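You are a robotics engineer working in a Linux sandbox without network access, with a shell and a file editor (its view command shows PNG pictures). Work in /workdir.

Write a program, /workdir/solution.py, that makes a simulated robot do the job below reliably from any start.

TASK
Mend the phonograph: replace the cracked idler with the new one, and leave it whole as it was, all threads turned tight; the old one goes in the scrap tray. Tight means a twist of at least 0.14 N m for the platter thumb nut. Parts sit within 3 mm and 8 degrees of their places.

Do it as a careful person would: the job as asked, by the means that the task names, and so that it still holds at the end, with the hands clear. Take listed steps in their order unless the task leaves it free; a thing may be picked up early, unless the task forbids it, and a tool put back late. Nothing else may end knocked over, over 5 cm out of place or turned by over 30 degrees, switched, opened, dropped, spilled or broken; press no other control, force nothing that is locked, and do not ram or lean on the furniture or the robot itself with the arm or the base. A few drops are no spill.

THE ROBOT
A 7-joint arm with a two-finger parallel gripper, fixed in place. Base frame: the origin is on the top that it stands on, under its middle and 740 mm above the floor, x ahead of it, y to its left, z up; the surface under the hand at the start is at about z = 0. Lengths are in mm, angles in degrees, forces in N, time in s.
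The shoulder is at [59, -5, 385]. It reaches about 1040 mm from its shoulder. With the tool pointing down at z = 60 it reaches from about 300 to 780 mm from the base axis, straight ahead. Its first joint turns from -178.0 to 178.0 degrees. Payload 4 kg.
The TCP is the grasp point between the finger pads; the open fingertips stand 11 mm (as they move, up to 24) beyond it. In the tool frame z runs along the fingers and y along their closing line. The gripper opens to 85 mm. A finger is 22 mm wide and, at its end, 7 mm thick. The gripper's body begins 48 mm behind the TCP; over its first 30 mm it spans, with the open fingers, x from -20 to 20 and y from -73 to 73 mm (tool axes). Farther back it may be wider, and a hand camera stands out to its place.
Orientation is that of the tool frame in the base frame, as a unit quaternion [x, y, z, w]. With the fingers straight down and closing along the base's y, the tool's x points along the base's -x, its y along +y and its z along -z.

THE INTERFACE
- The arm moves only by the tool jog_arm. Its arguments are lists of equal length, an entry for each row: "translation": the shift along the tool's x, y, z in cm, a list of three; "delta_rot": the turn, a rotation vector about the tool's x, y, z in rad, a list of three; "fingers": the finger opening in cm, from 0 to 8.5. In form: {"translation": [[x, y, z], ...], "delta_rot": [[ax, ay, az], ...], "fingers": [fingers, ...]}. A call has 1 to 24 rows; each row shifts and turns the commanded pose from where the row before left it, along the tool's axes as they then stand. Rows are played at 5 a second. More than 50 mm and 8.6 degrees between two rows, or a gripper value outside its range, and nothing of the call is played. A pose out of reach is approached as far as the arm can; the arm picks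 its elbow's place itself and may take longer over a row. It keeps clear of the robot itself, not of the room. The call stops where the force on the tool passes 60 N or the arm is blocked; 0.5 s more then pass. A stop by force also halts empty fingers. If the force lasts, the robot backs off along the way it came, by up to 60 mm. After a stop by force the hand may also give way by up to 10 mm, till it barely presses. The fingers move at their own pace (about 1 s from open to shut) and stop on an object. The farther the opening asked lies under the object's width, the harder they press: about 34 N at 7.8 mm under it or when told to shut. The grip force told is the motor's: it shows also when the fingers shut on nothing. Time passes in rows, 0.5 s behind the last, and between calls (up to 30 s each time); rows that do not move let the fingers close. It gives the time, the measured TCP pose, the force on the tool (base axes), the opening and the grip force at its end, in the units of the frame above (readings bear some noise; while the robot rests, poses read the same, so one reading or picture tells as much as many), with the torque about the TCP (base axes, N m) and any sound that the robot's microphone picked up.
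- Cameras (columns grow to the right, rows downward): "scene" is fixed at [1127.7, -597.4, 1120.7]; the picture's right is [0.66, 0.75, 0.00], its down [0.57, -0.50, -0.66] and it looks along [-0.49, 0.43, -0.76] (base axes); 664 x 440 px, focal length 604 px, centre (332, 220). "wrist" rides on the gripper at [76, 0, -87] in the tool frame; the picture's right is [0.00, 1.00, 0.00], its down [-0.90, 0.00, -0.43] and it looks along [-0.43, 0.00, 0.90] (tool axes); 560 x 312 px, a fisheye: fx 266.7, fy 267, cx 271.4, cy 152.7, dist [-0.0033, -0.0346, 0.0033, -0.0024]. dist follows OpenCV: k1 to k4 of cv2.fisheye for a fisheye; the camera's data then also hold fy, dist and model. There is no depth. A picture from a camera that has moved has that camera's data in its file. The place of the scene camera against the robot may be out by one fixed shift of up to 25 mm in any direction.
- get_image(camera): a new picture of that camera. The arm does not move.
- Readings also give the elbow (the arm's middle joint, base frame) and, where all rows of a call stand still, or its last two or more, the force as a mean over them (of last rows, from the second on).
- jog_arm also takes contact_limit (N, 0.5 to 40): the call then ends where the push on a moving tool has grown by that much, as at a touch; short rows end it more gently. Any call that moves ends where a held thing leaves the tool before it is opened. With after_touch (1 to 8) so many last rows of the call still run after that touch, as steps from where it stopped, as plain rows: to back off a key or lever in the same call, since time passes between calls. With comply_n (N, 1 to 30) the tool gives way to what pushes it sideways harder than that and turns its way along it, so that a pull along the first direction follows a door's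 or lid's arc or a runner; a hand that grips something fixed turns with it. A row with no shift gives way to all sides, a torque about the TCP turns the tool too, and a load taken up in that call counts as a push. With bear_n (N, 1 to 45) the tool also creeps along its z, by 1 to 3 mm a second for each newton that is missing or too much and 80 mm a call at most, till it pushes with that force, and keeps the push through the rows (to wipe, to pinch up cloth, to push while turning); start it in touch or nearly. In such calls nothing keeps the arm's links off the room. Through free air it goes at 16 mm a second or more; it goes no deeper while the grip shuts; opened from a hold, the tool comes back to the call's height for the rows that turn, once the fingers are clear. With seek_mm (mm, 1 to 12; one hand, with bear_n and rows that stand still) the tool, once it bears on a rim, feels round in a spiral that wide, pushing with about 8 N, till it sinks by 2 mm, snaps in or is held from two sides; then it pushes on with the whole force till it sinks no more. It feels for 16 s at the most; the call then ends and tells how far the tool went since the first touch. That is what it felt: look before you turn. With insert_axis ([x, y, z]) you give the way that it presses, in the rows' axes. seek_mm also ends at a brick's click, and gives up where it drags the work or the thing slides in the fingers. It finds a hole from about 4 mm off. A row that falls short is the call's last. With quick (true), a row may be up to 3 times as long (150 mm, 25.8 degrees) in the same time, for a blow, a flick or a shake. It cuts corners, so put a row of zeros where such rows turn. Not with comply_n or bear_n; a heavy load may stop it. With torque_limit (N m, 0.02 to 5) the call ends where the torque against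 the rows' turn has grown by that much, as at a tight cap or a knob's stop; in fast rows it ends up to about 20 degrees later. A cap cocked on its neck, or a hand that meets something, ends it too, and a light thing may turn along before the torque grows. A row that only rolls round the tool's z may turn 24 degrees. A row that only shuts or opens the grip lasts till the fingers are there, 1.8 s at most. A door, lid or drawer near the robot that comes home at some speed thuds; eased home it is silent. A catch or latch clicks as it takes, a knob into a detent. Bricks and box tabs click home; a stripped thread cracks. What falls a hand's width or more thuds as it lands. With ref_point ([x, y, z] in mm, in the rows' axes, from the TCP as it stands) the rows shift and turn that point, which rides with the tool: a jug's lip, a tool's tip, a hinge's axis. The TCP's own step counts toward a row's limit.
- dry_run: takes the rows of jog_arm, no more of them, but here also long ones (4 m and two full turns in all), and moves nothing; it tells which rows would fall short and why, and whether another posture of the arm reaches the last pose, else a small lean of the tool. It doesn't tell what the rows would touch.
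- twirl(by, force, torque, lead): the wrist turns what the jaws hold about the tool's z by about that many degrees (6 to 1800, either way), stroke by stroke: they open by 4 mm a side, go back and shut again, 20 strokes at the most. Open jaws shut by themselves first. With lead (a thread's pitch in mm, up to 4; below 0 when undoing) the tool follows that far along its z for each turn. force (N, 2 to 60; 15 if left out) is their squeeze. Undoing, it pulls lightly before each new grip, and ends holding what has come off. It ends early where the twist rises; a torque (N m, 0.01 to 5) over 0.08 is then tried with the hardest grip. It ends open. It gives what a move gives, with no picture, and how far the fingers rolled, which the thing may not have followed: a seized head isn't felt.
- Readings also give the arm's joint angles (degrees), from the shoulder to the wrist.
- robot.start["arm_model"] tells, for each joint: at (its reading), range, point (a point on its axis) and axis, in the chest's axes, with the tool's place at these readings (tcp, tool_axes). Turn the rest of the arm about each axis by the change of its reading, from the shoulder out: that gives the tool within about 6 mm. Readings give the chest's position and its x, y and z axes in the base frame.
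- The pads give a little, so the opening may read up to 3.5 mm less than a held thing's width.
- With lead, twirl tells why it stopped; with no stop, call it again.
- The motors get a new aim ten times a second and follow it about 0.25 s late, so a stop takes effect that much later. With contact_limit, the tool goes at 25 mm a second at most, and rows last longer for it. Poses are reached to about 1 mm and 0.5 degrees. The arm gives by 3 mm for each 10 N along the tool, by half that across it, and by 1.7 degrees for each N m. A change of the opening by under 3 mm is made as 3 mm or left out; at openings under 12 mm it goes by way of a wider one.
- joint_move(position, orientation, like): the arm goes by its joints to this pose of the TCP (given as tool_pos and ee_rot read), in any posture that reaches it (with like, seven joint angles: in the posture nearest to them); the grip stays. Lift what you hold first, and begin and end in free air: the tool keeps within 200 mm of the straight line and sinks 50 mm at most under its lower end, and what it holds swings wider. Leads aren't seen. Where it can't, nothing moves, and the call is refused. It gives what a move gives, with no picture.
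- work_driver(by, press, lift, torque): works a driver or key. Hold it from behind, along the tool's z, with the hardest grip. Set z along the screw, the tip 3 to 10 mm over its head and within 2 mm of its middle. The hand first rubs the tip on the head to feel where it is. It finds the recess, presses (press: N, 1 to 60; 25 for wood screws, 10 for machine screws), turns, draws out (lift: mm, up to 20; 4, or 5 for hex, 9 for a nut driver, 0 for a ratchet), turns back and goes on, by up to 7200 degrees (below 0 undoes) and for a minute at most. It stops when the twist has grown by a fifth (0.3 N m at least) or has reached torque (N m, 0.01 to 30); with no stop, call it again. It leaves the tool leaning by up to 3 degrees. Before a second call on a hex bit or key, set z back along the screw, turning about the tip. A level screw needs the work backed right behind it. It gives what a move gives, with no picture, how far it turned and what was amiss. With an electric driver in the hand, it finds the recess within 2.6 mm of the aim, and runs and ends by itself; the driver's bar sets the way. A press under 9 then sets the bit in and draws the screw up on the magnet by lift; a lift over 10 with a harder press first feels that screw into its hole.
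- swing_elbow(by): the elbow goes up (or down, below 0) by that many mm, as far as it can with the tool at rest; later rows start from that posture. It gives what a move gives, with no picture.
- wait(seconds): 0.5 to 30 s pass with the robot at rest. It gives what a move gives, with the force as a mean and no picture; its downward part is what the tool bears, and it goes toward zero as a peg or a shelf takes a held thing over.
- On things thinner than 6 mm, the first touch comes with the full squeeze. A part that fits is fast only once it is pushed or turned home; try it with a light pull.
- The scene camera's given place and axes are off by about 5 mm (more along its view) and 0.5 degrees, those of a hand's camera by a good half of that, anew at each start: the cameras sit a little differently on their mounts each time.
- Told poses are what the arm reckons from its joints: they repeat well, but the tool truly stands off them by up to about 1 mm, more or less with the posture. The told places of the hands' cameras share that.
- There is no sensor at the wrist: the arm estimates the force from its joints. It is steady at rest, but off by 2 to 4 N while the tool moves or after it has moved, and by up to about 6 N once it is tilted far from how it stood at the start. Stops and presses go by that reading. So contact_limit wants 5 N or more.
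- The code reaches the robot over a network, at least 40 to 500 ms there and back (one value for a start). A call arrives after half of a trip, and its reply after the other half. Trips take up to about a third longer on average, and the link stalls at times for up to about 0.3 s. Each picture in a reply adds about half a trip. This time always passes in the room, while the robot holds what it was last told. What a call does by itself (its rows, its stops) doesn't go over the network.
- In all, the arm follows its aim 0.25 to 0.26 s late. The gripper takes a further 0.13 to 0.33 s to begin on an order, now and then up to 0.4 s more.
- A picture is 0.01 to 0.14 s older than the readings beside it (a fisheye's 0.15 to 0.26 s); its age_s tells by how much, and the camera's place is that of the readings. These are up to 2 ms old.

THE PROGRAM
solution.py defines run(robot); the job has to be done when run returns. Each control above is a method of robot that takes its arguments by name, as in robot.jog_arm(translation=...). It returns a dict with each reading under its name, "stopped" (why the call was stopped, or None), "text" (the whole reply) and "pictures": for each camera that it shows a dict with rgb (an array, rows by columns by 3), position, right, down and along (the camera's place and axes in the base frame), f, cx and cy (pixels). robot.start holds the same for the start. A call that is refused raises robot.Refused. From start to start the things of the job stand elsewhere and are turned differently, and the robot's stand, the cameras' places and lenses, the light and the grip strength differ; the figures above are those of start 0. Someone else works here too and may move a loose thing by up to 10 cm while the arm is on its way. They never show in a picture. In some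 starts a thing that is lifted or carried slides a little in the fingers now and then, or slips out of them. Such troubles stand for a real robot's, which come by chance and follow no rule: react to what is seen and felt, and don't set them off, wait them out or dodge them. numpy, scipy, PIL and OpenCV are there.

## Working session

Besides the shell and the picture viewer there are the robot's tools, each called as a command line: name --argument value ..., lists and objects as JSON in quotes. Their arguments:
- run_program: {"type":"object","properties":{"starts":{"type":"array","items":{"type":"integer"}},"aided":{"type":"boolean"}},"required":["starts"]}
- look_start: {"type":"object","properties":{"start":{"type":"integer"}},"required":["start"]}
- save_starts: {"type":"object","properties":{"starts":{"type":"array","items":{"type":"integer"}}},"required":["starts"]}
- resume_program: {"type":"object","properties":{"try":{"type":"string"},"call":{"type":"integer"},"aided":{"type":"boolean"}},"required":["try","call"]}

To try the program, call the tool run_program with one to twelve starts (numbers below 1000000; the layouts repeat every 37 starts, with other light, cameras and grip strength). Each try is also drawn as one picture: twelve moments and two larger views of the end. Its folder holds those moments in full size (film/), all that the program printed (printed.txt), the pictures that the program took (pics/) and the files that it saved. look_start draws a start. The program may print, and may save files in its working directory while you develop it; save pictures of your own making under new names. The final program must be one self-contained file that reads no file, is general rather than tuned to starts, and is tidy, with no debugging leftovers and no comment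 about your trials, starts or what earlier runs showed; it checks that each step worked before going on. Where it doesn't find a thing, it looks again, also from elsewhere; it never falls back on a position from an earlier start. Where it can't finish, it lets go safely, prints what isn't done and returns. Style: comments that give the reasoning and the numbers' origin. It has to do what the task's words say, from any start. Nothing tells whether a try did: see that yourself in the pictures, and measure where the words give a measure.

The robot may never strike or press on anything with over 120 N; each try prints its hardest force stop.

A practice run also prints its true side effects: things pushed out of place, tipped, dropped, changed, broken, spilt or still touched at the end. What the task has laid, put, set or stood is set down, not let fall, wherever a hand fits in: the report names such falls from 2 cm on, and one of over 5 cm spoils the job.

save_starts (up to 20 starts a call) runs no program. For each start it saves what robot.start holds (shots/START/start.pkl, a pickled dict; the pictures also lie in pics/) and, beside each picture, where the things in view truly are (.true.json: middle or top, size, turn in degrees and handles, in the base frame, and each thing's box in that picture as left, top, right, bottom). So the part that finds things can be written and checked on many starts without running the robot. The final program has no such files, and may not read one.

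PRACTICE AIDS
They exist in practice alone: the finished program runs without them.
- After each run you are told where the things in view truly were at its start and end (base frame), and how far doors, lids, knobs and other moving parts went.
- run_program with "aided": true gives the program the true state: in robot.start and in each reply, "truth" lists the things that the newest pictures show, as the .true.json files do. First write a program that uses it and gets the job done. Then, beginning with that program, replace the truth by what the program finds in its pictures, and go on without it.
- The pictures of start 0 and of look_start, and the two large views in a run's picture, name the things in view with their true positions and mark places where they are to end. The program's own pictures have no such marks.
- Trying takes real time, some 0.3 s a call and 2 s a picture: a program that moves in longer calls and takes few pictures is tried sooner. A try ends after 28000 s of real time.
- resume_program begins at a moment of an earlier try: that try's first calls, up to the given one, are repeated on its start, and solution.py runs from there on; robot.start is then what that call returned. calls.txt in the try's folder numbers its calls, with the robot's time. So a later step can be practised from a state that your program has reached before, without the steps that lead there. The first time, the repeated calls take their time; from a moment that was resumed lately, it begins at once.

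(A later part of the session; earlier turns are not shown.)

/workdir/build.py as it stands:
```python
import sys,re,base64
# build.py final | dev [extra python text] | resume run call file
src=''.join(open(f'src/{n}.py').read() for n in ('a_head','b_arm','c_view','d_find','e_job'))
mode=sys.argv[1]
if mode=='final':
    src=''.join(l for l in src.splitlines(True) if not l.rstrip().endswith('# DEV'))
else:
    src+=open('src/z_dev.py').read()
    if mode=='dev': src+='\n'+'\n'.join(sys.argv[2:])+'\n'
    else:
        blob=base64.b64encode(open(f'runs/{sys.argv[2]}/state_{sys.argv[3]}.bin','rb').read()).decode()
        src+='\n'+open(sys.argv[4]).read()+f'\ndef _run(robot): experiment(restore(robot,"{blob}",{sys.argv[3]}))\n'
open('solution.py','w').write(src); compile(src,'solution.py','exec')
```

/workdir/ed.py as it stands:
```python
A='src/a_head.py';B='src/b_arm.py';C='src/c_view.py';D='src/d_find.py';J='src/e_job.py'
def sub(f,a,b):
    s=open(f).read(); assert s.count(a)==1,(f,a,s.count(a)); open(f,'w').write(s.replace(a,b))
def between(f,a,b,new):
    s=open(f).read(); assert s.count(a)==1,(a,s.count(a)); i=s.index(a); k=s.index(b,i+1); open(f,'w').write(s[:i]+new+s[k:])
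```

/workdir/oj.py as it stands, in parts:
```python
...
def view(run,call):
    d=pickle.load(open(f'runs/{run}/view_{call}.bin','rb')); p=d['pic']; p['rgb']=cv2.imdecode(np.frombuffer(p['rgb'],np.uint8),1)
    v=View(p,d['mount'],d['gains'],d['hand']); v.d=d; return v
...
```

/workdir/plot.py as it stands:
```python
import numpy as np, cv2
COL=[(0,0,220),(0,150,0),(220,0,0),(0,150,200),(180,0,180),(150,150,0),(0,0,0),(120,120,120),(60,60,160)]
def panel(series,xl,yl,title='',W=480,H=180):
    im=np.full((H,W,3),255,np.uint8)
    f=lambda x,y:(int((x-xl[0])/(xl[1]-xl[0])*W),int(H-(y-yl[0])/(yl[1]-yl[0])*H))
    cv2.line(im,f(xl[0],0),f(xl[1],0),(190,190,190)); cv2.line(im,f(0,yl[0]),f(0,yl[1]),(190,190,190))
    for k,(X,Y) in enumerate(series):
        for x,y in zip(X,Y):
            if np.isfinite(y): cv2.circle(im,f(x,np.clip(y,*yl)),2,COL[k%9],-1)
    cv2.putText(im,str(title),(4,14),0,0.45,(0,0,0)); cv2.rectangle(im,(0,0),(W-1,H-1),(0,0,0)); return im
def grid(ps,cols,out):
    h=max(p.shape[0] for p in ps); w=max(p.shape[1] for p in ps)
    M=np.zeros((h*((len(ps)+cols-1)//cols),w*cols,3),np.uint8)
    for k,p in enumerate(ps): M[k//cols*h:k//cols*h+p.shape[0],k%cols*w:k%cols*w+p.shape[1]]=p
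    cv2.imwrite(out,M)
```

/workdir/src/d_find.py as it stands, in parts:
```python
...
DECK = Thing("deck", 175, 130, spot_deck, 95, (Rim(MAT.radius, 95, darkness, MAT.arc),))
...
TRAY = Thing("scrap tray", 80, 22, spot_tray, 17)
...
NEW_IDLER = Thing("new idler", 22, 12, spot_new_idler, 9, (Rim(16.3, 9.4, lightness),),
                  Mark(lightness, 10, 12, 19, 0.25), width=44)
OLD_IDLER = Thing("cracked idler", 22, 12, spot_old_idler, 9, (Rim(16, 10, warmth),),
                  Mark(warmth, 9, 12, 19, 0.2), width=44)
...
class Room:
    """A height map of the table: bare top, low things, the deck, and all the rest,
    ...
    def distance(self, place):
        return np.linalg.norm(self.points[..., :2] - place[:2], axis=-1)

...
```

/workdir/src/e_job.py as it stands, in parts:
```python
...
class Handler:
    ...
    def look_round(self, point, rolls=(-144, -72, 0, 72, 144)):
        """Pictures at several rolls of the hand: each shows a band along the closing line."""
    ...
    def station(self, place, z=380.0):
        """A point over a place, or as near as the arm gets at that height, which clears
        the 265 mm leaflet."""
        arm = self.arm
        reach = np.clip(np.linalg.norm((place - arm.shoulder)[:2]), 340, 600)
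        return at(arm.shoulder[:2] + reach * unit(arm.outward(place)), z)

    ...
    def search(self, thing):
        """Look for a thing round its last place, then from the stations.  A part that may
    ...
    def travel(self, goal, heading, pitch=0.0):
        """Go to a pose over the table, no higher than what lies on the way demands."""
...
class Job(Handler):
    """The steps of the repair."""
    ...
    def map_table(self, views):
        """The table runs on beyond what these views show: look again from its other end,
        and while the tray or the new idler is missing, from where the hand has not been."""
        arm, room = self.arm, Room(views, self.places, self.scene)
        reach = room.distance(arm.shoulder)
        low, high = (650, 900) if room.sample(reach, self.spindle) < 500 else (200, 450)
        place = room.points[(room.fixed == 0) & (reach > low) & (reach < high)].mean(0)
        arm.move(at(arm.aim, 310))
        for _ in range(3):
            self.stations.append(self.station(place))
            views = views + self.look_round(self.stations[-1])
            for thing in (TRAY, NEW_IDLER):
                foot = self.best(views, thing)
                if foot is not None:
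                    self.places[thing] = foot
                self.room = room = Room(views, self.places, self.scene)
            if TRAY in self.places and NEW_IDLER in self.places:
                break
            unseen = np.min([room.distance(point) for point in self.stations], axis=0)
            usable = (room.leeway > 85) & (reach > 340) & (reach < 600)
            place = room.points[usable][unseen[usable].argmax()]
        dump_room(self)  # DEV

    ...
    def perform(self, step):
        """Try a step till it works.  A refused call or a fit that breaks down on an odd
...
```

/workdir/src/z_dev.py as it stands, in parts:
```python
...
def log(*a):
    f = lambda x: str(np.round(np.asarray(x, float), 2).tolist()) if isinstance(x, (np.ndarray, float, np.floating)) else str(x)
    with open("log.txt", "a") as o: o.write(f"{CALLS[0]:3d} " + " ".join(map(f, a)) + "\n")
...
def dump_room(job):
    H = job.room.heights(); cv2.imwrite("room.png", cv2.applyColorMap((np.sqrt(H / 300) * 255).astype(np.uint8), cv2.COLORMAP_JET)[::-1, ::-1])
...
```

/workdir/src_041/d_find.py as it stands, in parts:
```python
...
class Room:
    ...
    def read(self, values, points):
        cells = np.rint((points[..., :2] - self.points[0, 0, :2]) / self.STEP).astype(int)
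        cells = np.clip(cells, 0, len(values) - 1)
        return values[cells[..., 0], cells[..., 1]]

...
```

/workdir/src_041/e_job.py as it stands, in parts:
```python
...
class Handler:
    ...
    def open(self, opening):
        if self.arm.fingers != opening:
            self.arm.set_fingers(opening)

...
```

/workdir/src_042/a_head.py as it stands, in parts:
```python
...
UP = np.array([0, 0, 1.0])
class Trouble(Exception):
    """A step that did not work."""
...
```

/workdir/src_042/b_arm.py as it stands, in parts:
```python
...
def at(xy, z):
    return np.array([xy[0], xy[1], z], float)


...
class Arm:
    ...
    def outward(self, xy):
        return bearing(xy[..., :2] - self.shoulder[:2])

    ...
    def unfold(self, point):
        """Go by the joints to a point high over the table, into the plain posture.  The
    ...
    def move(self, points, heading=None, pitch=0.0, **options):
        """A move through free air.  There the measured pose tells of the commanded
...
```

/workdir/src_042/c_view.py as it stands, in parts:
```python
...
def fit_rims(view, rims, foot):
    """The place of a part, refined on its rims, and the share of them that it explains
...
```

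```bash
cd /workdir && cp -r src src_045 && python build.py final && wc solution.py && grep -nE "log\(|mark\(|keep\(|traceback|DEV|open\(|pickle|truth|trial|\bruns?\b|\bstarts\b" solution.py | grep -v "np.log(" | cut -c1-140; n=$(grep -n "^# -* the job" solution.py | cut -d: -f1); sed -n "$n,\$p" solution.py
```

```text
 1819 10661 85778 solution.py
117:        straight wrist that it has close to its base; it then runs into joint limits."""
301:    """Points of a level square round `centre`; the first index runs along x."""
874:    def find_mark(self, views, part, near, within):
913:            score, foot = self.find_mark(views, thing, near, within)
1384:THREAD = 6.0    # the nut runs six turns of 1 mm from where its thread catches
1428:        """The table runs on beyond what these views show: look again from its other end,
1798:def run(robot):
# -------------------------------------------------------------------- the job

STROKE = 280.0  # degrees of the nut for each grip; the last joint has 350
THREAD = 6.0    # the nut runs six turns of 1 mm from where its thread catches
TIGHT = 0.14    # N m, from the task


class Job(Handler):
    """The steps of the repair."""

    def survey(self):
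        self.room = None
        self.map_table(self.find_deck())
        self.stances[NUT] = self.arm.outward(self.spindle), 0
        self.plan_platter()

    def find_deck(self):
        """Find the phonograph and calibrate the hand camera on it.  The scene camera only
        gives the first hint: it may be 25 mm out.  Returns the pictures from high up."""
        arm = self.arm
        deck = self.best([self.scene], DECK)
        arm.move(at(arm.pos, max(arm.pos[2], 380)))
        arm.unfold(self.station(arm.pos if deck is None else deck))
        if deck is None:
            deck = self.best(self.look_round(arm.aim), DECK)
        if deck is None:
            raise Trouble("the phonograph is not to be seen")
        self.stations = [self.station(deck)]
        views = self.look_round(self.stations[0])
        deck = self.best(views, DECK, deck, 200)
        if deck is None:
            raise Trouble("the phonograph is not to be seen from above")
        mat = mat_colour(views, deck)
        self.gains, self.mat_light = self.gains * (mat.mean() - 5) / (mat - 5), lightness(mat)
        self.mount, deck, _ = calibrate(views, deck)
        close = (self.look_round(at(deck, 230), (-120, 0, 120))
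                 + self.look_round(at(deck, 170), (-90, 0, 90)))
        self.mount, self.spindle, share = calibrate(views + close, deck)
        if share < 0.7:
            raise Trouble("the platter's outline does not fit")
        for view in views:
            view.gains = self.gains
        for thing in (DECK, PLATTER, NUT):
            self.places[thing] = self.seat(thing)
        return views

    def map_table(self, views):
        """The table runs on beyond what these views show: look again from its other end,
        and while the tray or the new idler is missing, from where the hand has not been."""
        arm, room = self.arm, Room(views, self.places, self.scene)
        reach = room.distance(arm.shoulder)
        low, high = (650, 900) if room.sample(reach, self.spindle) < 500 else (200, 450)
        place = room.points[(room.fixed == 0) & (reach > low) & (reach < high)].mean(0)
        arm.move(at(arm.aim, 310))
        for _ in range(3):
            self.stations.append(self.station(place))
            views = views + self.look_round(self.stations[-1])
            for thing in (TRAY, NEW_IDLER):
                foot = self.best(views, thing)
                if foot is not None:
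                    self.places[thing] = foot
                self.room = room = Room(views, self.places, self.scene)
            if TRAY in self.places and NEW_IDLER in self.places:
                break
            unseen = np.min([room.distance(point) for point in self.stations], axis=0)
            usable = (room.leeway > 85) & (reach > 340) & (reach < 600)
            place = room.points[usable][unseen[usable].argmax()]

    def plan_platter(self):
        """The platter is hardest to find room for; held at a pitch it goes farther out."""
        for pitch in (0, 4, 8, 12, 16):
            try:
                self.kept_free = self.parking(PLATTER, self.seat(PLATTER), [pitch])
                self.stances[PLATTER] = self.stance(PLATTER, self.seat(PLATTER), pitch)
                return
            except Trouble:
                continue
        raise Trouble("there is no room for the platter")

    # ---- parts on their pins

    def sight_pin(self, part, thing):
        """Hover over a part's seat and measure a thing on its pin.  Returns how far that
        is from where it was thought to be, or None if it cannot be made out."""
        near = self.seat(thing)
        for _ in range(3):
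            view = self.hover(part, at(near, SEAT[part]), *self.stances[part])
            foot, sure = self.measure(view, thing, near)
            if sure:
                return (foot - self.seat(thing))[:2]
            near = near if foot is None else foot
        return None

    def shift_pin(self, part, shift):
        """No measuring is 4 mm out: then the deck has been pushed, with both its pins."""
        both = np.linalg.norm(shift) > 4 and self.stud is not None
        if both or part in ON_STUD:
            self.stud = self.stud + shift
        if both or part not in ON_STUD:
            self.spindle = self.spindle + shift

    def sight_seat(self, part):
        """Measure a part's pin anew by the wheel that is on it; returns the change in mm."""
        idler = OLD_IDLER if self.seated(OLD_IDLER) else NEW_IDLER
        shift = self.sight_pin(part, idler if part in ON_STUD else DECK)
        if shift is None:
            raise Trouble(f"the seat of the {part.name} cannot be made out")
        self.shift_pin(part, shift)
        return np.linalg.norm(shift)

    def check_deck(self):
        """A part that falls on the deck, or is fetched from it, may push it.  The collar of
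        the bare spindle tells of that, but only to 1.5 mm, which the wheels better."""
        shift = self.sight_pin(PLATTER, COLLAR) if self.troubled else None
        if shift is not None and np.linalg.norm(shift) > 2:
            self.shift_pin(COLLAR, shift)

    def strain(self, way, done):
        """Pull (1) or push (-1) along a pin till `done` or 48 N; a push fit takes 45 at
        most.  The arm bends aside under such a load, by 0.15 mm for each newton; up to 3 mm
        of that are taken out step by step.  Far out it is soft, and may need 30 mm of lead."""
        arm = self.arm
        rest, z, aside = arm.force, arm.pos[2], np.zeros(2)
        for _ in range(30):
            load = arm.force - rest
            if abs(load[2]) > 48:
                break
            shift = np.clip(aside + 0.15 * load[:2], -3, 3) - aside
            aside += shift
            arm.follow(arm.aim + at(shift, 1.5 * way))
            if done(arm.pos[2] - z):
                return True
        return False

    def feel_top(self, xy, z, heading, pitch):
        """Touch a top expected at z with the shut fingertips; returns its height."""
        arm = self.arm
        self.spread(0)
        tips = tip_reach(0) * tool_frame(heading, pitch)[:, 2]
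        arm.move(at(xy, z + 12) - tips, heading, pitch, rest=1)
        arm.follow(arm.aim - [0, 0, 17], step=2, contact_limit=6)
        return (arm.pos + tips)[2]

    def take_off(self, part):
        """Take a part off its pin."""
        self.sight_seat(part)
        self.places[part] = self.seat(part)
        if part is NUT:
            self.unscrew()
        else:
            self.close_on(part, *self.stances[part])
        if part is CAP and not self.strain(1, lambda moved: moved > 3):
            raise Trouble("the cap does not come off")
        self.lift_clear()

    def put_on(self, part, rest, play, roll=0):
        """Fetch a part and slide it over its pin till its foot is `rest` over the seat,
        or within `play` of that."""
        arm = self.arm
        if self.seated(part):
            self.clear_away(part)
        if part in (NEW_IDLER, PLATTER):
            self.check_deck()
        heading, pitch = self.stances[part]
        heading += roll
        self.pick(part, pitch)
        seat = self.seat(part)
        self.carry(seat + [0, 0, ON_TOP[part] + 14], heading)
        if not self.holds(part):
            raise Trouble(f"the {part.name} has turned in the fingers")
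        # The bare steel cap does not stand out against the idler; its snap tells later.
        if part is not CAP:
            self.check_slide()
        arm.move(self.hold.tcp(seat + [0, 0, ON_TOP[part] + 5], heading), rest=1)
        goal = seat[2] + rest
        for attempt in range(3):
            if attempt:
                # It rests on the pin's tip or on a shoulder: feel round for the way down.
                down = (-arm.frame[2]).tolist()
                arm.follow(arm.aim, rest=2, bear_n=8, seek_mm=5, insert_axis=down)
            if self.lower(goal - 3, 8) < goal + play:
                return
        raise Trouble(f"the {part.name} does not go on")

    # ---- the thumb nut

    def stroke(self, turn, height):
        """Take the nut afresh at that height over its seat and turn it by that many
        degrees, anticlockwise if positive."""
        arm = self.arm
        self.spread(NUT.width + 10)
        arm.roll_to(-turn / 2)
        heading = arm.outward(self.spindle) - turn / 2
        arm.move(Hold.plan(NUT, 0).tcp(self.seat(NUT) + [0, 0, height], heading), heading)
        arm.set_fingers(0)
        if not self.holds(NUT):
            raise Trouble("the fingers missed the thumb nut")
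        arm.roll_to(turn / 2)

    def comes_away(self):
        """Try the nut with a light pull.  The arm's own give is under 3 mm at that."""
        arm = self.arm
        low, before = arm.aim, arm.pos[2]
        arm.follow(low + [0, 0, 12], step=1.5, contact_limit=7)
        if arm.pos[2] - before > 7:
            return True
        arm.move(low)
        return False

    def unscrew(self):
        """Eight strokes take the nut off; the rest allow for grips that slip."""
        self.reach_down(NUT, *self.stances[NUT])
        for count in range(1, 15):
            self.stroke(STROKE, min(count * STROKE / 360, THREAD))
            if self.comes_away():
                self.hold = Hold.plan(NUT, 0)
                return
        raise Trouble("the thumb nut does not come off")

    def twist_held(self):
        """The twist that the nut stands while the fingers slip round it.  The reading
        ripples by 0.15 N m every 23 degrees of roll, so it is averaged over two ripples
        and set against the same rolls with open fingers."""
        arm, means = self.arm, []
        for opening in (NUT.width + 10, 0):
            self.spread(NUT.width + 10)
            arm.roll_to(28)
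            self.spread(opening)
            readings = []
            for roll in np.linspace(23, -19.2, 12):
                arm.roll_to(roll)
                readings.append(arm.twist)
            means.append(np.mean(readings))
        return means[1] - means[0]

    # ---- the steps; each may be begun again after a trouble

    def clear_away(self, part):
        """Take a part off, park it, and see that it stands there."""
        if self.seated(part):
            self.take_off(part)
            self.park()
        self.locate(part)

    def find_stud(self):
        """The cracked idler sits on its stud somewhere under the platter's place."""
        point = at(self.spindle, 200)
        self.travel(point, self.arm.outward(point))
        views = self.look_round(point, (-45, 45))
        foot = self.best(views, OLD_IDLER, at(self.spindle, SEAT[OLD_IDLER]), PLATTER.radius)
        if foot is None:
            raise Trouble("the cracked idler is not to be seen")
        self.stud = foot[:2]
        self.places[OLD_IDLER], self.places[CAP] = self.seat(OLD_IDLER), self.seat(CAP)
        # The fingers close across the line to the spindle, clear of it and of the motor's shaft.
        inward = bearing(self.spindle - self.stud) + 10
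        stance = self.stance(OLD_IDLER, foot, headings=(inward, inward + 180))
        self.stances.update(dict.fromkeys(ON_STUD, stance))

    def scrap_old_idler(self):
        for thing in (TRAY, OLD_IDLER):
            if thing not in self.places:
                self.search(thing)
        if self.in_tray(self.places[OLD_IDLER]):
            return
        if self.seated(OLD_IDLER):
            self.take_off(OLD_IDLER)
        else:
            self.pick(OLD_IDLER)
        heading = self.approach_tray()
        self.carry(at(self.places[TRAY], TRAY.height + 10), heading)
        # The table lies 4 mm under the tray's floor, and its rim 18 mm over it.
        if not -2.5 < self.lower(-2) - TRAY_FLOOR < 12:
            raise Trouble("the cracked idler does not meet the tray's floor")
        self.let_go(0, spare=9)
        self.rise(50, rest=2)
        view = self.sight_tray()
        foot = self.best([view], OLD_IDLER, at(self.places[TRAY], TRAY_FLOOR), 60)
        if foot is None or not self.in_tray(foot):
            self.lose(OLD_IDLER)
            raise Trouble("the cracked idler is not in the tray")
        self.places[OLD_IDLER] = at(foot, 0)

    def approach_tray(self):
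        """Bring the held idler near the tray and sight that anew; returns the heading."""
        for _ in range(3):
            tray = self.places[TRAY]
            heading, pitch = self.stance(OLD_IDLER, at(tray, TRAY_FLOOR))
            # A lean of 16 degrees leaves the idler's middle 6 mm to settle.
            if abs(pitch - self.hold.pitch) > 16:
                self.park(pitch)
                self.pick(OLD_IDLER, pitch)
            self.hold.pitch = pitch
            # From a little way back the held idler does not hide the tray.
            self.carry(at(tray[:2] - 35 * unit(heading), 50), heading)
            self.sight_tray()
            if np.linalg.norm(self.places[TRAY] - tray) < 20:
                break
        return heading

    def sight_tray(self):
        view = self.look()
        foot = self.best([view], TRAY, self.places[TRAY], 130)
        if foot is None:
            self.lose(TRAY)
            raise Trouble("the scrap tray has gone from its place")
        self.places[TRAY] = foot
        return view

    def fit_new_idler(self):
        # Off centre it hangs 11 mm high, far more than it can have slid unseen.
        self.put_on(NEW_IDLER, rest=0, play=5)
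        self.let_go(SEAT[NEW_IDLER])
        # Seen at a slant, an idler that sits high seems shifted by half its height.
        if self.sight_seat(NEW_IDLER) > 4:
            raise Trouble("the new idler is not down on its stud")

    def fit_cap(self):
        arm = self.arm
        snaps = arm.snaps
        self.put_on(CAP, rest=1.5, play=3)
        self.let_go(SEAT[CAP])
        # The fingertips press it home: the pads alone hold only some 20 N along them.
        top = SEAT[CAP] + CAP.height
        self.feel_top(self.stud, top, *self.stances[CAP])
        over = arm.aim + [0, 0, 6]
        snapped = self.strain(-1, lambda moved: arm.snaps > snaps)
        arm.move(over)
        home = self.feel_top(self.stud, top, *self.stances[CAP])
        self.rise(HOVER)
        if not snapped or abs(home - top) > 3:
            self.lose(CAP)
            raise Trouble("the cap does not snap home")

    def fit_platter(self):
        # Off centre it jams 14 mm high or more.
        self.put_on(PLATTER, rest=0, play=7)
        self.let_go(SEAT[PLATTER])
        self.sight_seat(NUT)

    def start_nut(self):
        """Set the nut on the spindle and give it its first stroke in the same grip."""
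        arm = self.arm
        self.put_on(NUT, rest=THREAD + 0.5, play=2.5, roll=STROKE / 2 - 5)
        self.rise(-1)
        arm.roll_to(-STROKE / 2)
        if self.comes_away():
            raise Trouble("the thumb nut's thread does not catch")
        self.places[NUT], self.hold = self.seat(NUT), None
        self.spread(NUT.width + 10)

    def tighten_nut(self):
        """Run the nut down till the fingers slip on it, at about 0.25 N m.  Its top has to
        be down by then, or the twist was that of a crossed thread."""
        arm = self.arm
        height = THREAD - STROKE / 360
        for _ in range(12):
            height -= STROKE / 360
            self.stroke(-STROKE, max(height, 0))
            if height < 0 and self.twist_held() > TIGHT:
                break
        else:
            raise Trouble("the thumb nut does not get tight")
        self.spread(NUT.width + 10)
        self.rise(25)
        top = SEAT[NUT] + NUT.height
        felt = self.feel_top(self.spindle, top, split_frame(arm.frame)[0], 0)
        self.rise(HOVER)
        if felt > top + 2:
            raise Trouble("the thumb nut is tight before it is down")

    # ---- troubles

    def free_hand(self):
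        """After a trouble: set down what is still held, or note where it was lost."""
        arm, hold = self.arm, self.hold
        arm.resync()
        if hold and not self.empty():
            self.lift_clear()
            return self.stow()
        if hold:
            self.places[hold.part], self.hold = self.held_foot(), None
            self.lose(hold.part)
        self.spread(min(arm.width + 16, OPEN))
        arm.follow(arm.aim + np.clip(200 - arm.aim[2], 0, HOVER) * UP)

    def perform(self, step):
        """Try a step till it works.  A refused call or a fit that breaks down on an odd
        picture is met like any other trouble, so that no part is left in the hand."""
        for attempt in range(8):
            try:
                if attempt:
                    self.free_hand()
                step()
                return True
            except Exception as trouble:
                print("Trouble:", trouble)
                self.troubled = True
        return False

    def withdraw(self):
        """Leave the hand empty, open and well over everything.  A part that cannot be
        parked is let down where it is."""
        for attempt in range(3):
            try:
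                if self.hold and not self.empty():
                    if attempt:
                        self.let_go(self.lower(-5))
                    else:
                        self.free_hand()
                self.spread(min(self.arm.width + 16, OPEN))
                self.rise(np.clip(250 - self.arm.aim[2], 0, 120))
                return self.spread(OPEN)
            except Exception as trouble:
                print("Trouble:", trouble)


def run(robot):
    job = Job(robot)
    steps = [("look over the table", job.survey),
             ("take off the thumb nut", lambda: job.clear_away(NUT)),
             ("take off the platter", lambda: job.clear_away(PLATTER)),
             ("find the cracked idler", job.find_stud),
             ("take off the cap", lambda: job.clear_away(CAP)),
             ("scrap the cracked idler", job.scrap_old_idler),
             ("fit the new idler", job.fit_new_idler),
             ("fit the cap", job.fit_cap),
             ("fit the platter", job.fit_platter),
             ("start the thumb nut", job.start_nut),
             ("tighten the thumb nut", job.tighten_nut)]
    while steps:
        if not job.perform(steps[0][1]):
            break
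        steps.pop(0)
    job.withdraw()
    if steps:
        print("Not done:", ", ".join(name for name, _ in steps))
    else:
        print("The phonograph is mended.")
```

```bash
cd /workdir && python - <<'EOF'
exec(open('ed.py').read())
between(J,'''        deck = self.best([self.scene], DECK)
''','''        mat = mat_colour''','''        hint = self.best([self.scene], DECK)
        point = self.station(arm.pos if hint is None else hint)
        arm.move(at(arm.pos, max(arm.pos[2], point[2])))
        arm.unfold(point)
        for _ in range(4):
            views = self.look_round(point)
            deck = self.best(views, DECK, at(point, 0), 200)
            if deck is not None:
                break
            # It is not under the hand: go over where it shows, or else look from higher up.
            hint = self.best(views, DECK)
            point = point + 50 * UP if hint is None else self.station(hint)
        else:
            raise Trouble("the phonograph is not to be seen")
        self.stations = [point]
''')
sub(J,'''the bare spindle tells of that, but only to 1.5 mm, which the wheels better."""''','''the bare spindle tells of that; a shift under 2 mm is within its measuring error."""''')
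sub(J,'''        """No measuring is 4 mm out: then the deck has been pushed, with both its pins."""''','''        """Measurements agree within 2 mm.  A shift of over 4 means that the deck has been
        pushed, with both its pins."""''')
EOF
cat > hide.py <<'EOF'
_best=Job.best; N={}
def best(self, views, thing, near=None, within=1000):
    N[thing]=N.get(thing,0)+1
    if thing is DECK and N[thing]<=3 or thing is TRAY and N[thing]<=2: log("hidden",thing.name); return None
    return _best(self, views, thing, near, within)
Job.best=best
def _run(robot):
    job=Job(robot); ok=job.perform(job.survey); log("stations",*job.stations); print(ok, job.spindle.round(1), {t.name:p.round() for t,p in job.places.items() if t in (TRAY,NEW_IDLER)}, np.round(job.stations).tolist())
EOF
python build.py dev "$(cat hide.py)"; python - <<'EOF'
import glob,re,numpy as np
e=[]
for f in glob.glob('/workdir/runs/04[0-3]*/log.txt'):
    m=re.search(r'measure cracked idler (\[.*?\]) \S+ last (\[.*?\])',open(f).read())
    if m: e.append(np.linalg.norm(np.subtract(eval(m[1]),eval(m[2]))))
print(len(e),np.percentile(e,[50,90,100]).round(1))
EOF
```

```text
45 [2.4 3.1 3.8]
```

run_program --starts '[0,2,18,23]' --aided true

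```text
start 0: the program ran to its end; ended at 137 s after 75 calls; force stops 0; side effects: none; picture: runs/046_start0/film.png
truly, at the start (base frame, mm): phonograph deck middle [387.0, -48.0, 61.0], turned -4.0 degrees; new idler middle [731.0, -88.0, 6.0], turned 80.0 degrees; phonograph platter middle [357.0, -46.0, 87.0], turned -4.0 degrees; platter thumb nut middle [357.0, -46.0, 120.0], turned -4.0 degrees; scrap tray top [742.0, 46.0, 4.0], turned 76.0 degrees
truly, at the end (base frame, mm): phonograph deck middle [387.0, -48.0, 61.0], turned -4.0 degrees; new idler middle [731.0, -88.0, 6.0], turned 80.0 degrees; phonograph platter middle [357.0, -46.0, 87.0], turned -4.0 degrees; platter thumb nut middle [357.0, -46.0, 120.0], turned -4.0 degrees; scrap tray top [742.0, 46.0, 4.0], turned 76.0 degrees; phonograph leaflet middle [688.0, 234.0, 133.0], turned 0.0 degrees
True [356.4 -45.8] {'new idler': array([729., -86.,   0.])} [[395.0, -58.0, 380.0], [655.0, -77.0, 380.0], [215.0, 305.0, 380.0], [390.0, 165.0, 380.0]]

start 2: the program ran to its end; ended at 218 s after 103 calls; force stops 0; side effects: none; picture: runs/046_start2/film.png
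truly, at the start (base frame, mm): phonograph deck middle [417.0, -46.0, 61.0], turned -32.0 degrees; new idler middle [818.0, -90.0, 6.0], turned -136.0 degrees; phonograph platter middle [392.0, -30.0, 87.0], turned -32.0 degrees; platter thumb nut middle [392.0, -30.0, 120.0], turned -32.0 degrees; scrap tray top [690.0, -127.0, 4.0], turned 170.0 degrees; scrap tray middle [690.0, -127.0, 11.0], turned 170.0 degrees
truly, at the end (base frame, mm): phonograph deck middle [417.0, -46.0, 61.0], turned -32.0 degrees; new idler middle [818.0, -90.0, 6.0], turned -136.0 degrees; phonograph platter middle [392.0, -30.0, 87.0], turned -32.0 degrees; platter thumb nut middle [392.0, -30.0, 120.0], turned -32.0 degrees; scrap tray top [690.0, -127.0, 4.0], turned 170.0 degrees; scrap tray middle [690.0, -127.0, 11.0], turned 170.0 degrees; phonograph leaflet middle [628.0, 317.0, 133.0], turned -2.0 degrees
Trouble: a move fell short: out of reach
True [391.9 -30. ] {'new idler': array([817., -88.,   0.]), 'scrap tray': array([ 691., -129.,    0.])} [[400.0, -44.0, 380.0], [660.0, 0.0, 380.0]]

start 18: the program ran to its end; ended at 152 s after 75 calls; force stops 0; side effects: none; picture: runs/046_start18/film.png
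truly, at the start (base frame, mm): phonograph deck middle [278.0, -282.0, 61.0], turned -80.0 degrees; new idler middle [386.0, -540.0, 6.0], turned 76.0 degrees; phonograph platter middle [273.0, -253.0, 87.0], turned -80.0 degrees; platter thumb nut middle [273.0, -253.0, 120.0], turned -80.0 degrees; scrap tray top [527.0, -574.0, 4.0], turned -152.0 degrees; phonograph leaflet middle [609.0, -215.0, 133.0], turned -44.0 degrees
truly, at the end (base frame, mm): phonograph deck middle [278.0, -282.0, 61.0], turned -80.0 degrees; new idler middle [386.0, -540.0, 6.0], turned 76.0 degrees; phonograph platter middle [273.0, -253.0, 87.0], turned -80.0 degrees; platter thumb nut middle [273.0, -253.0, 120.0], turned -80.0 degrees; scrap tray top [527.0, -574.0, 4.0], turned -152.0 degrees
True [ 272.6 -252.7] {'new idler': array([ 388., -539.,    0.])} [[275.0, -264.0, 380.0], [455.0, -452.0, 380.0], [375.0, 130.0, 380.0], [165.0, 330.0, 380.0]]

start 23: the program ran to its end; ended at 207 s after 93 calls; force stops 0; side effects: none; picture: runs/046_start23/film.png
truly, at the start (base frame, mm): phonograph deck middle [363.0, 285.0, 61.0], turned 64.0 degrees; new idler middle [439.0, 541.0, 6.0], turned 44.0 degrees; phonograph platter middle [350.0, 258.0, 87.0], turned 64.0 degrees; platter thumb nut middle [350.0, 258.0, 120.0], turned 64.0 degrees; scrap tray top [600.0, 539.0, 4.0], turned 59.0 degrees
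truly, at the end (base frame, mm): phonograph deck middle [363.0, 285.0, 61.0], turned 64.0 degrees; new idler middle [439.0, 541.0, 6.0], turned 44.0 degrees; phonograph platter middle [350.0, 258.0, 87.0], turned 64.0 degrees; platter thumb nut middle [350.0, 258.0, 120.0], turned 64.0 degrees; scrap tray top [600.0, 539.0, 4.0], turned 59.0 degrees; scrap tray middle [600.0, 539.0, 11.0], turned 59.0 degrees; phonograph leaflet middle [197.0, 574.0, 133.0], turned 39.0 degrees
Trouble: a move fell short: out of reach
True [350.9 258. ] {'new idler': array([439., 541.,   0.]), 'scrap tray': array([599., 539.,   0.])} [[352.0, 240.0, 380.0], [467.0, 441.0, 380.0]]
```

```bash
cd /workdir && for s in 2 23; do n=$(grep -m1 TROUBLE runs/046_start$s/log.txt | awk '{print $1}'); awk -v n=$n '$1>=n-2 && $1<=n' runs/046_start$s/trace.txt | cut -c1-130; done; python - <<'EOF'
exec(open('ed.py').read())
sub(J,'''        self.stud = foot[:2]
''','''        self.stud = fit_rims(views[-1], OLD_IDLER.rims, foot)[0][:2]
''')
between(J,'''        arm.move(at(arm.aim, 310))
''','''        dump_room(self)''','''        point = self.station(place)
        arm.move(at(arm.aim, 310))
        for retries in (2, 1, 0):
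            self.stations.append(point)
            views = views + self.look_round(point)
            # The tray is sought without a map, on which it would stand as an obstacle.
            self.room = None
            for thing in (TRAY, NEW_IDLER):
                foot = self.best(views, thing)
                if foot is not None:
                    self.places[thing] = foot
                self.room = room = Room(views, self.places, self.scene)
            if not retries or TRAY in self.places and NEW_IDLER in self.places:
                break
            apart = np.min([room.distance(station) for station in self.stations], axis=0)
            usable = (room.leeway > 85) & (reach > 340) & (reach < 600)
            point = self.station(room.points[usable][apart[usable].argmax()])
            self.travel(point, arm.outward(point))
''')
sub(J,'''        place = room.points[(room.fixed == 0) & (reach > low) & (reach < high)].mean(0)
        point = self.station(place)
''','''        point = self.station(room.points[(room.fixed == 0) & (reach > low) & (reach < high)].mean(0))
''')
sub(J,'''        point = self.station(room.points[(room.fixed == 0) & (reach > low) & (reach < high)].mean(0))
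''','''        other_end = (room.fixed == 0) & (reach > low) & (reach < high)
        point = self.station(room.points[other_end].mean(0))
''')
EOF
cat > st1.py <<'EOF'
exec(open('oj.py').read())
e=[]
for r in sorted(glob.glob('runs/04[0-3]_start*')):
    run=r[5:]; L=open(r+'/log.txt').read()
    m=re.search(r'(\d+) stud (\[.*?\])',L); k=re.search(r'measure cracked idler (\[.*?\])',L)
    if not m or not k: continue
    v=view(run,int(m[1])); f,sh=fit_rims(v,OLD_IDLER.rims,at(eval(m[2]),63)); e.append((np.linalg.norm(f-eval(k[1])),sh))
e=np.array(e); print(len(e),np.percentile(e[:,0],[50,90,100]).round(1),e[:,1].min())
EOF
python st1.py
```

```text
64 jog_arm t=129.7 p=[4.6, 355.2, 380.4] j=[49.4, 55.4, -110.0, 99.9, 51.6, 100.5, 83.8] e=[294.0, 251.0, 629.1] f=[-1.3, 1.3, -0.
66 jog_arm t=143.9 p=[5.6, 262.4, 380.5] j=[45.5, 55.3, -122.7, 113.4, 44.7, 100.7, 88.0] e=[311.0, 234.1, 629.0] f=[0.4, 1.1, -0.
54 jog_arm t=121.4 p=[-130.2, 370.7, 380.5] j=[82.6, 23.3, -49.5, 90.8, 18.2, 74.2, -161.7] e=[87.9, 159.9, 772.9] f=[0.5, -0.1, 0
56 jog_arm t=136.5 p=[-87.2, 305.2, 380.8] j=[59.9, 16.8, -69.8, 103.5, 16.8, 71.1, -174.1] e=[125.9, 95.0, 789.0] f=[0.5, 0.4, -0
45 [0.6 1.2 2.6] 0.6444444444444445
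```

```bash
cd /workdir && grep -n "def map_table" -A 95 src/e_job.py
```

```text
698:    def map_table(self, views):
699-        """The table runs on beyond what these views show: look again from its other end,
700-        and while the tray or the new idler is missing, from where the hand has not been."""
701-        arm, room = self.arm, Room(views, self.places, self.scene)
702-        reach = room.distance(arm.shoulder)
703-        low, high = (650, 900) if room.sample(reach, self.spindle) < 500 else (200, 450)
704-        other_end = (room.fixed == 0) & (reach > low) & (reach < high)
705-        point = self.station(room.points[other_end].mean(0))
706-        arm.move(at(arm.aim, 310))
707-        for retries in (2, 1, 0):
708-            self.stations.append(point)
709-            views = views + self.look_round(point)
710-            # The tray is sought without a map, on which it would stand as an obstacle.
711-            self.room = None
712-            for thing in (TRAY, NEW_IDLER):
713-                foot = self.best(views, thing)
714-                if foot is not None:
715-                    self.places[thing] = foot
716-                self.room = room = Room(views, self.places, self.scene)
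717-            if not retries or TRAY in self.places and NEW_IDLER in self.places:
718-                break
719-            apart = np.min([room.distance(station) for station in self.stations], axis=0)
720-            usable = (room.leeway > 85) & (reach > 340) & (reach < 600)
721-            point = self.station(room.points[usable][apart[usable].argmax()])
722-            self.travel(point, arm.outward(point))
723-        dump_room(self)  # DEV
724-
725-    def plan_platter(self):
726-        """The platter is hardest to find room for; held at a pitch it goes farther out."""
727-        for pitch in (0, 4, 8, 12, 16):
728-            try:
729-                self.kept_free = self.parking(PLATTER, self.seat(PLATTER), [pitch])
730-                self.stances[PLATTER] = self.stance(PLATTER, self.seat(PLATTER), pitch)
731-                return
732-            except Trouble:
733-                continue
734-        raise Trouble("there is no room for the platter")
735-
736-    # ---- parts on their pins
737-
738-    def sight_pin(self, part, thing):
739-        """Hover over a part's seat and measure a thing on its pin.  Returns how far that
740-        is from where it was thought to be, or None if it cannot be made out."""
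741-        near = self.seat(thing)
742-        for _ in range(3):
743-            view = self.hover(part, at(near, SEAT[part]), *self.stances[part])
744-            foot, sure = self.measure(view, thing, near)
745-            if sure:
746-                return (foot - self.seat(thing))[:2]
747-            near = near if foot is None else foot
748-        return None
749-
750-    def shift_pin(self, part, shift):
751-        """Measurements agree within 2 mm.  A shift of over 4 means that the deck has been
752-        pushed, with both its pins."""
753-        both = np.linalg.norm(shift) > 4 and self.stud is not None
754-        if both or part in ON_STUD:
755-            self.stud = self.stud + shift
756-        if both or part not in ON_STUD:
757-            self.spindle = self.spindle + shift
758-
759-    def sight_seat(self, part):
760-        """Measure a part's pin anew by the wheel that is on it; returns the change in mm."""
761-        idler = OLD_IDLER if self.seated(OLD_IDLER) else NEW_IDLER
762-        shift = self.sight_pin(part, idler if part in ON_STUD else DECK)
763-        if shift is None:
764-            raise Trouble(f"the seat of the {part.name} cannot be made out")
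765-        self.shift_pin(part, shift)
766-        return np.linalg.norm(shift)
767-
768-    def check_deck(self):
769-        """A part that falls on the deck, or is fetched from it, may push it.  The collar of
770-        the bare spindle tells of that; a shift under 2 mm is within its measuring error."""
771-        shift = self.sight_pin(PLATTER, COLLAR) if self.troubled else None
772-        if shift is not None and np.linalg.norm(shift) > 2:
773-            self.shift_pin(COLLAR, shift)
774-
775-    def strain(self, way, done):
776-        """Pull (1) or push (-1) along a pin till `done` or 48 N; a push fit takes 45 at
777-        most.  The arm bends aside under such a load, by 0.15 mm for each newton; up to 3 mm
778-        of that are taken out step by step.  Far out it is soft, and may need 30 mm of lead."""
779-        arm = self.arm
780-        rest, z, aside = arm.force, arm.pos[2], np.zeros(2)
781-        for _ in range(30):
782-            load = arm.force - rest
783-            if abs(load[2]) > 48:
784-                break
785-            shift = np.clip(aside + 0.15 * load[:2], -3, 3) - aside
786-            aside += shift
787-            arm.follow(arm.aim + at(shift, 1.5 * way))
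788-            log("strain", arm.pos, arm.force, arm.width)  # DEV
789-            if done(arm.pos[2] - z):
790-                return True
791-        return False
792-
793-    def feel_top(self, xy, z, heading, pitch):
```

```bash
cd /workdir && wc -l src/*.py && cat hide.py && cat ed.py && cat build.py
```

```text
   33 src/a_head.py
    6 src/a_head0.py
  165 src/b_arm.py
  211 src/c_view.py
  341 src/d_find.py
 1107 src/e_job.py
   66 src/z_dev.py
 1929 total
_best=Job.best; N={}
def best(self, views, thing, near=None, within=1000):
    N[thing]=N.get(thing,0)+1
    if thing is DECK and N[thing]<=3 or thing is TRAY and N[thing]<=2: log("hidden",thing.name); return None
    return _best(self, views, thing, near, within)
Job.best=best
def _run(robot):
    job=Job(robot); ok=job.perform(job.survey); log("stations",*job.stations); print(ok, job.spindle.round(1), {t.name:p.round() for t,p in job.places.items() if t in (TRAY,NEW_IDLER)}, np.round(job.stations).tolist())
A='src/a_head.py';B='src/b_arm.py';C='src/c_view.py';D='src/d_find.py';J='src/e_job.py'
def sub(f,a,b):
    s=open(f).read(); assert s.count(a)==1,(f,a,s.count(a)); open(f,'w').write(s.replace(a,b))
def between(f,a,b,new):
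    s=open(f).read(); assert s.count(a)==1,(a,s.count(a)); i=s.index(a); k=s.index(b,i+1); open(f,'w').write(s[:i]+new+s[k:])
import sys,re,base64
# build.py final | dev [extra python text] | resume run call file
src=''.join(open(f'src/{n}.py').read() for n in ('a_head','b_arm','c_view','d_find','e_job'))
mode=sys.argv[1]
if mode=='final':
    src=''.join(l for l in src.splitlines(True) if not l.rstrip().endswith('# DEV'))
else:
    src+=open('src/z_dev.py').read()
    if mode=='dev': src+='\n'+'\n'.join(sys.argv[2:])+'\n'
    else:
        blob=base64.b64encode(open(f'runs/{sys.argv[2]}/state_{sys.argv[3]}.bin','rb').read()).decode()
        src+='\n'+open(sys.argv[4]).read()+f'\ndef _run(robot): experiment(restore(robot,"{blob}",{sys.argv[3]}))\n'
open('solution.py','w').write(src); compile(src,'solution.py','exec')
```

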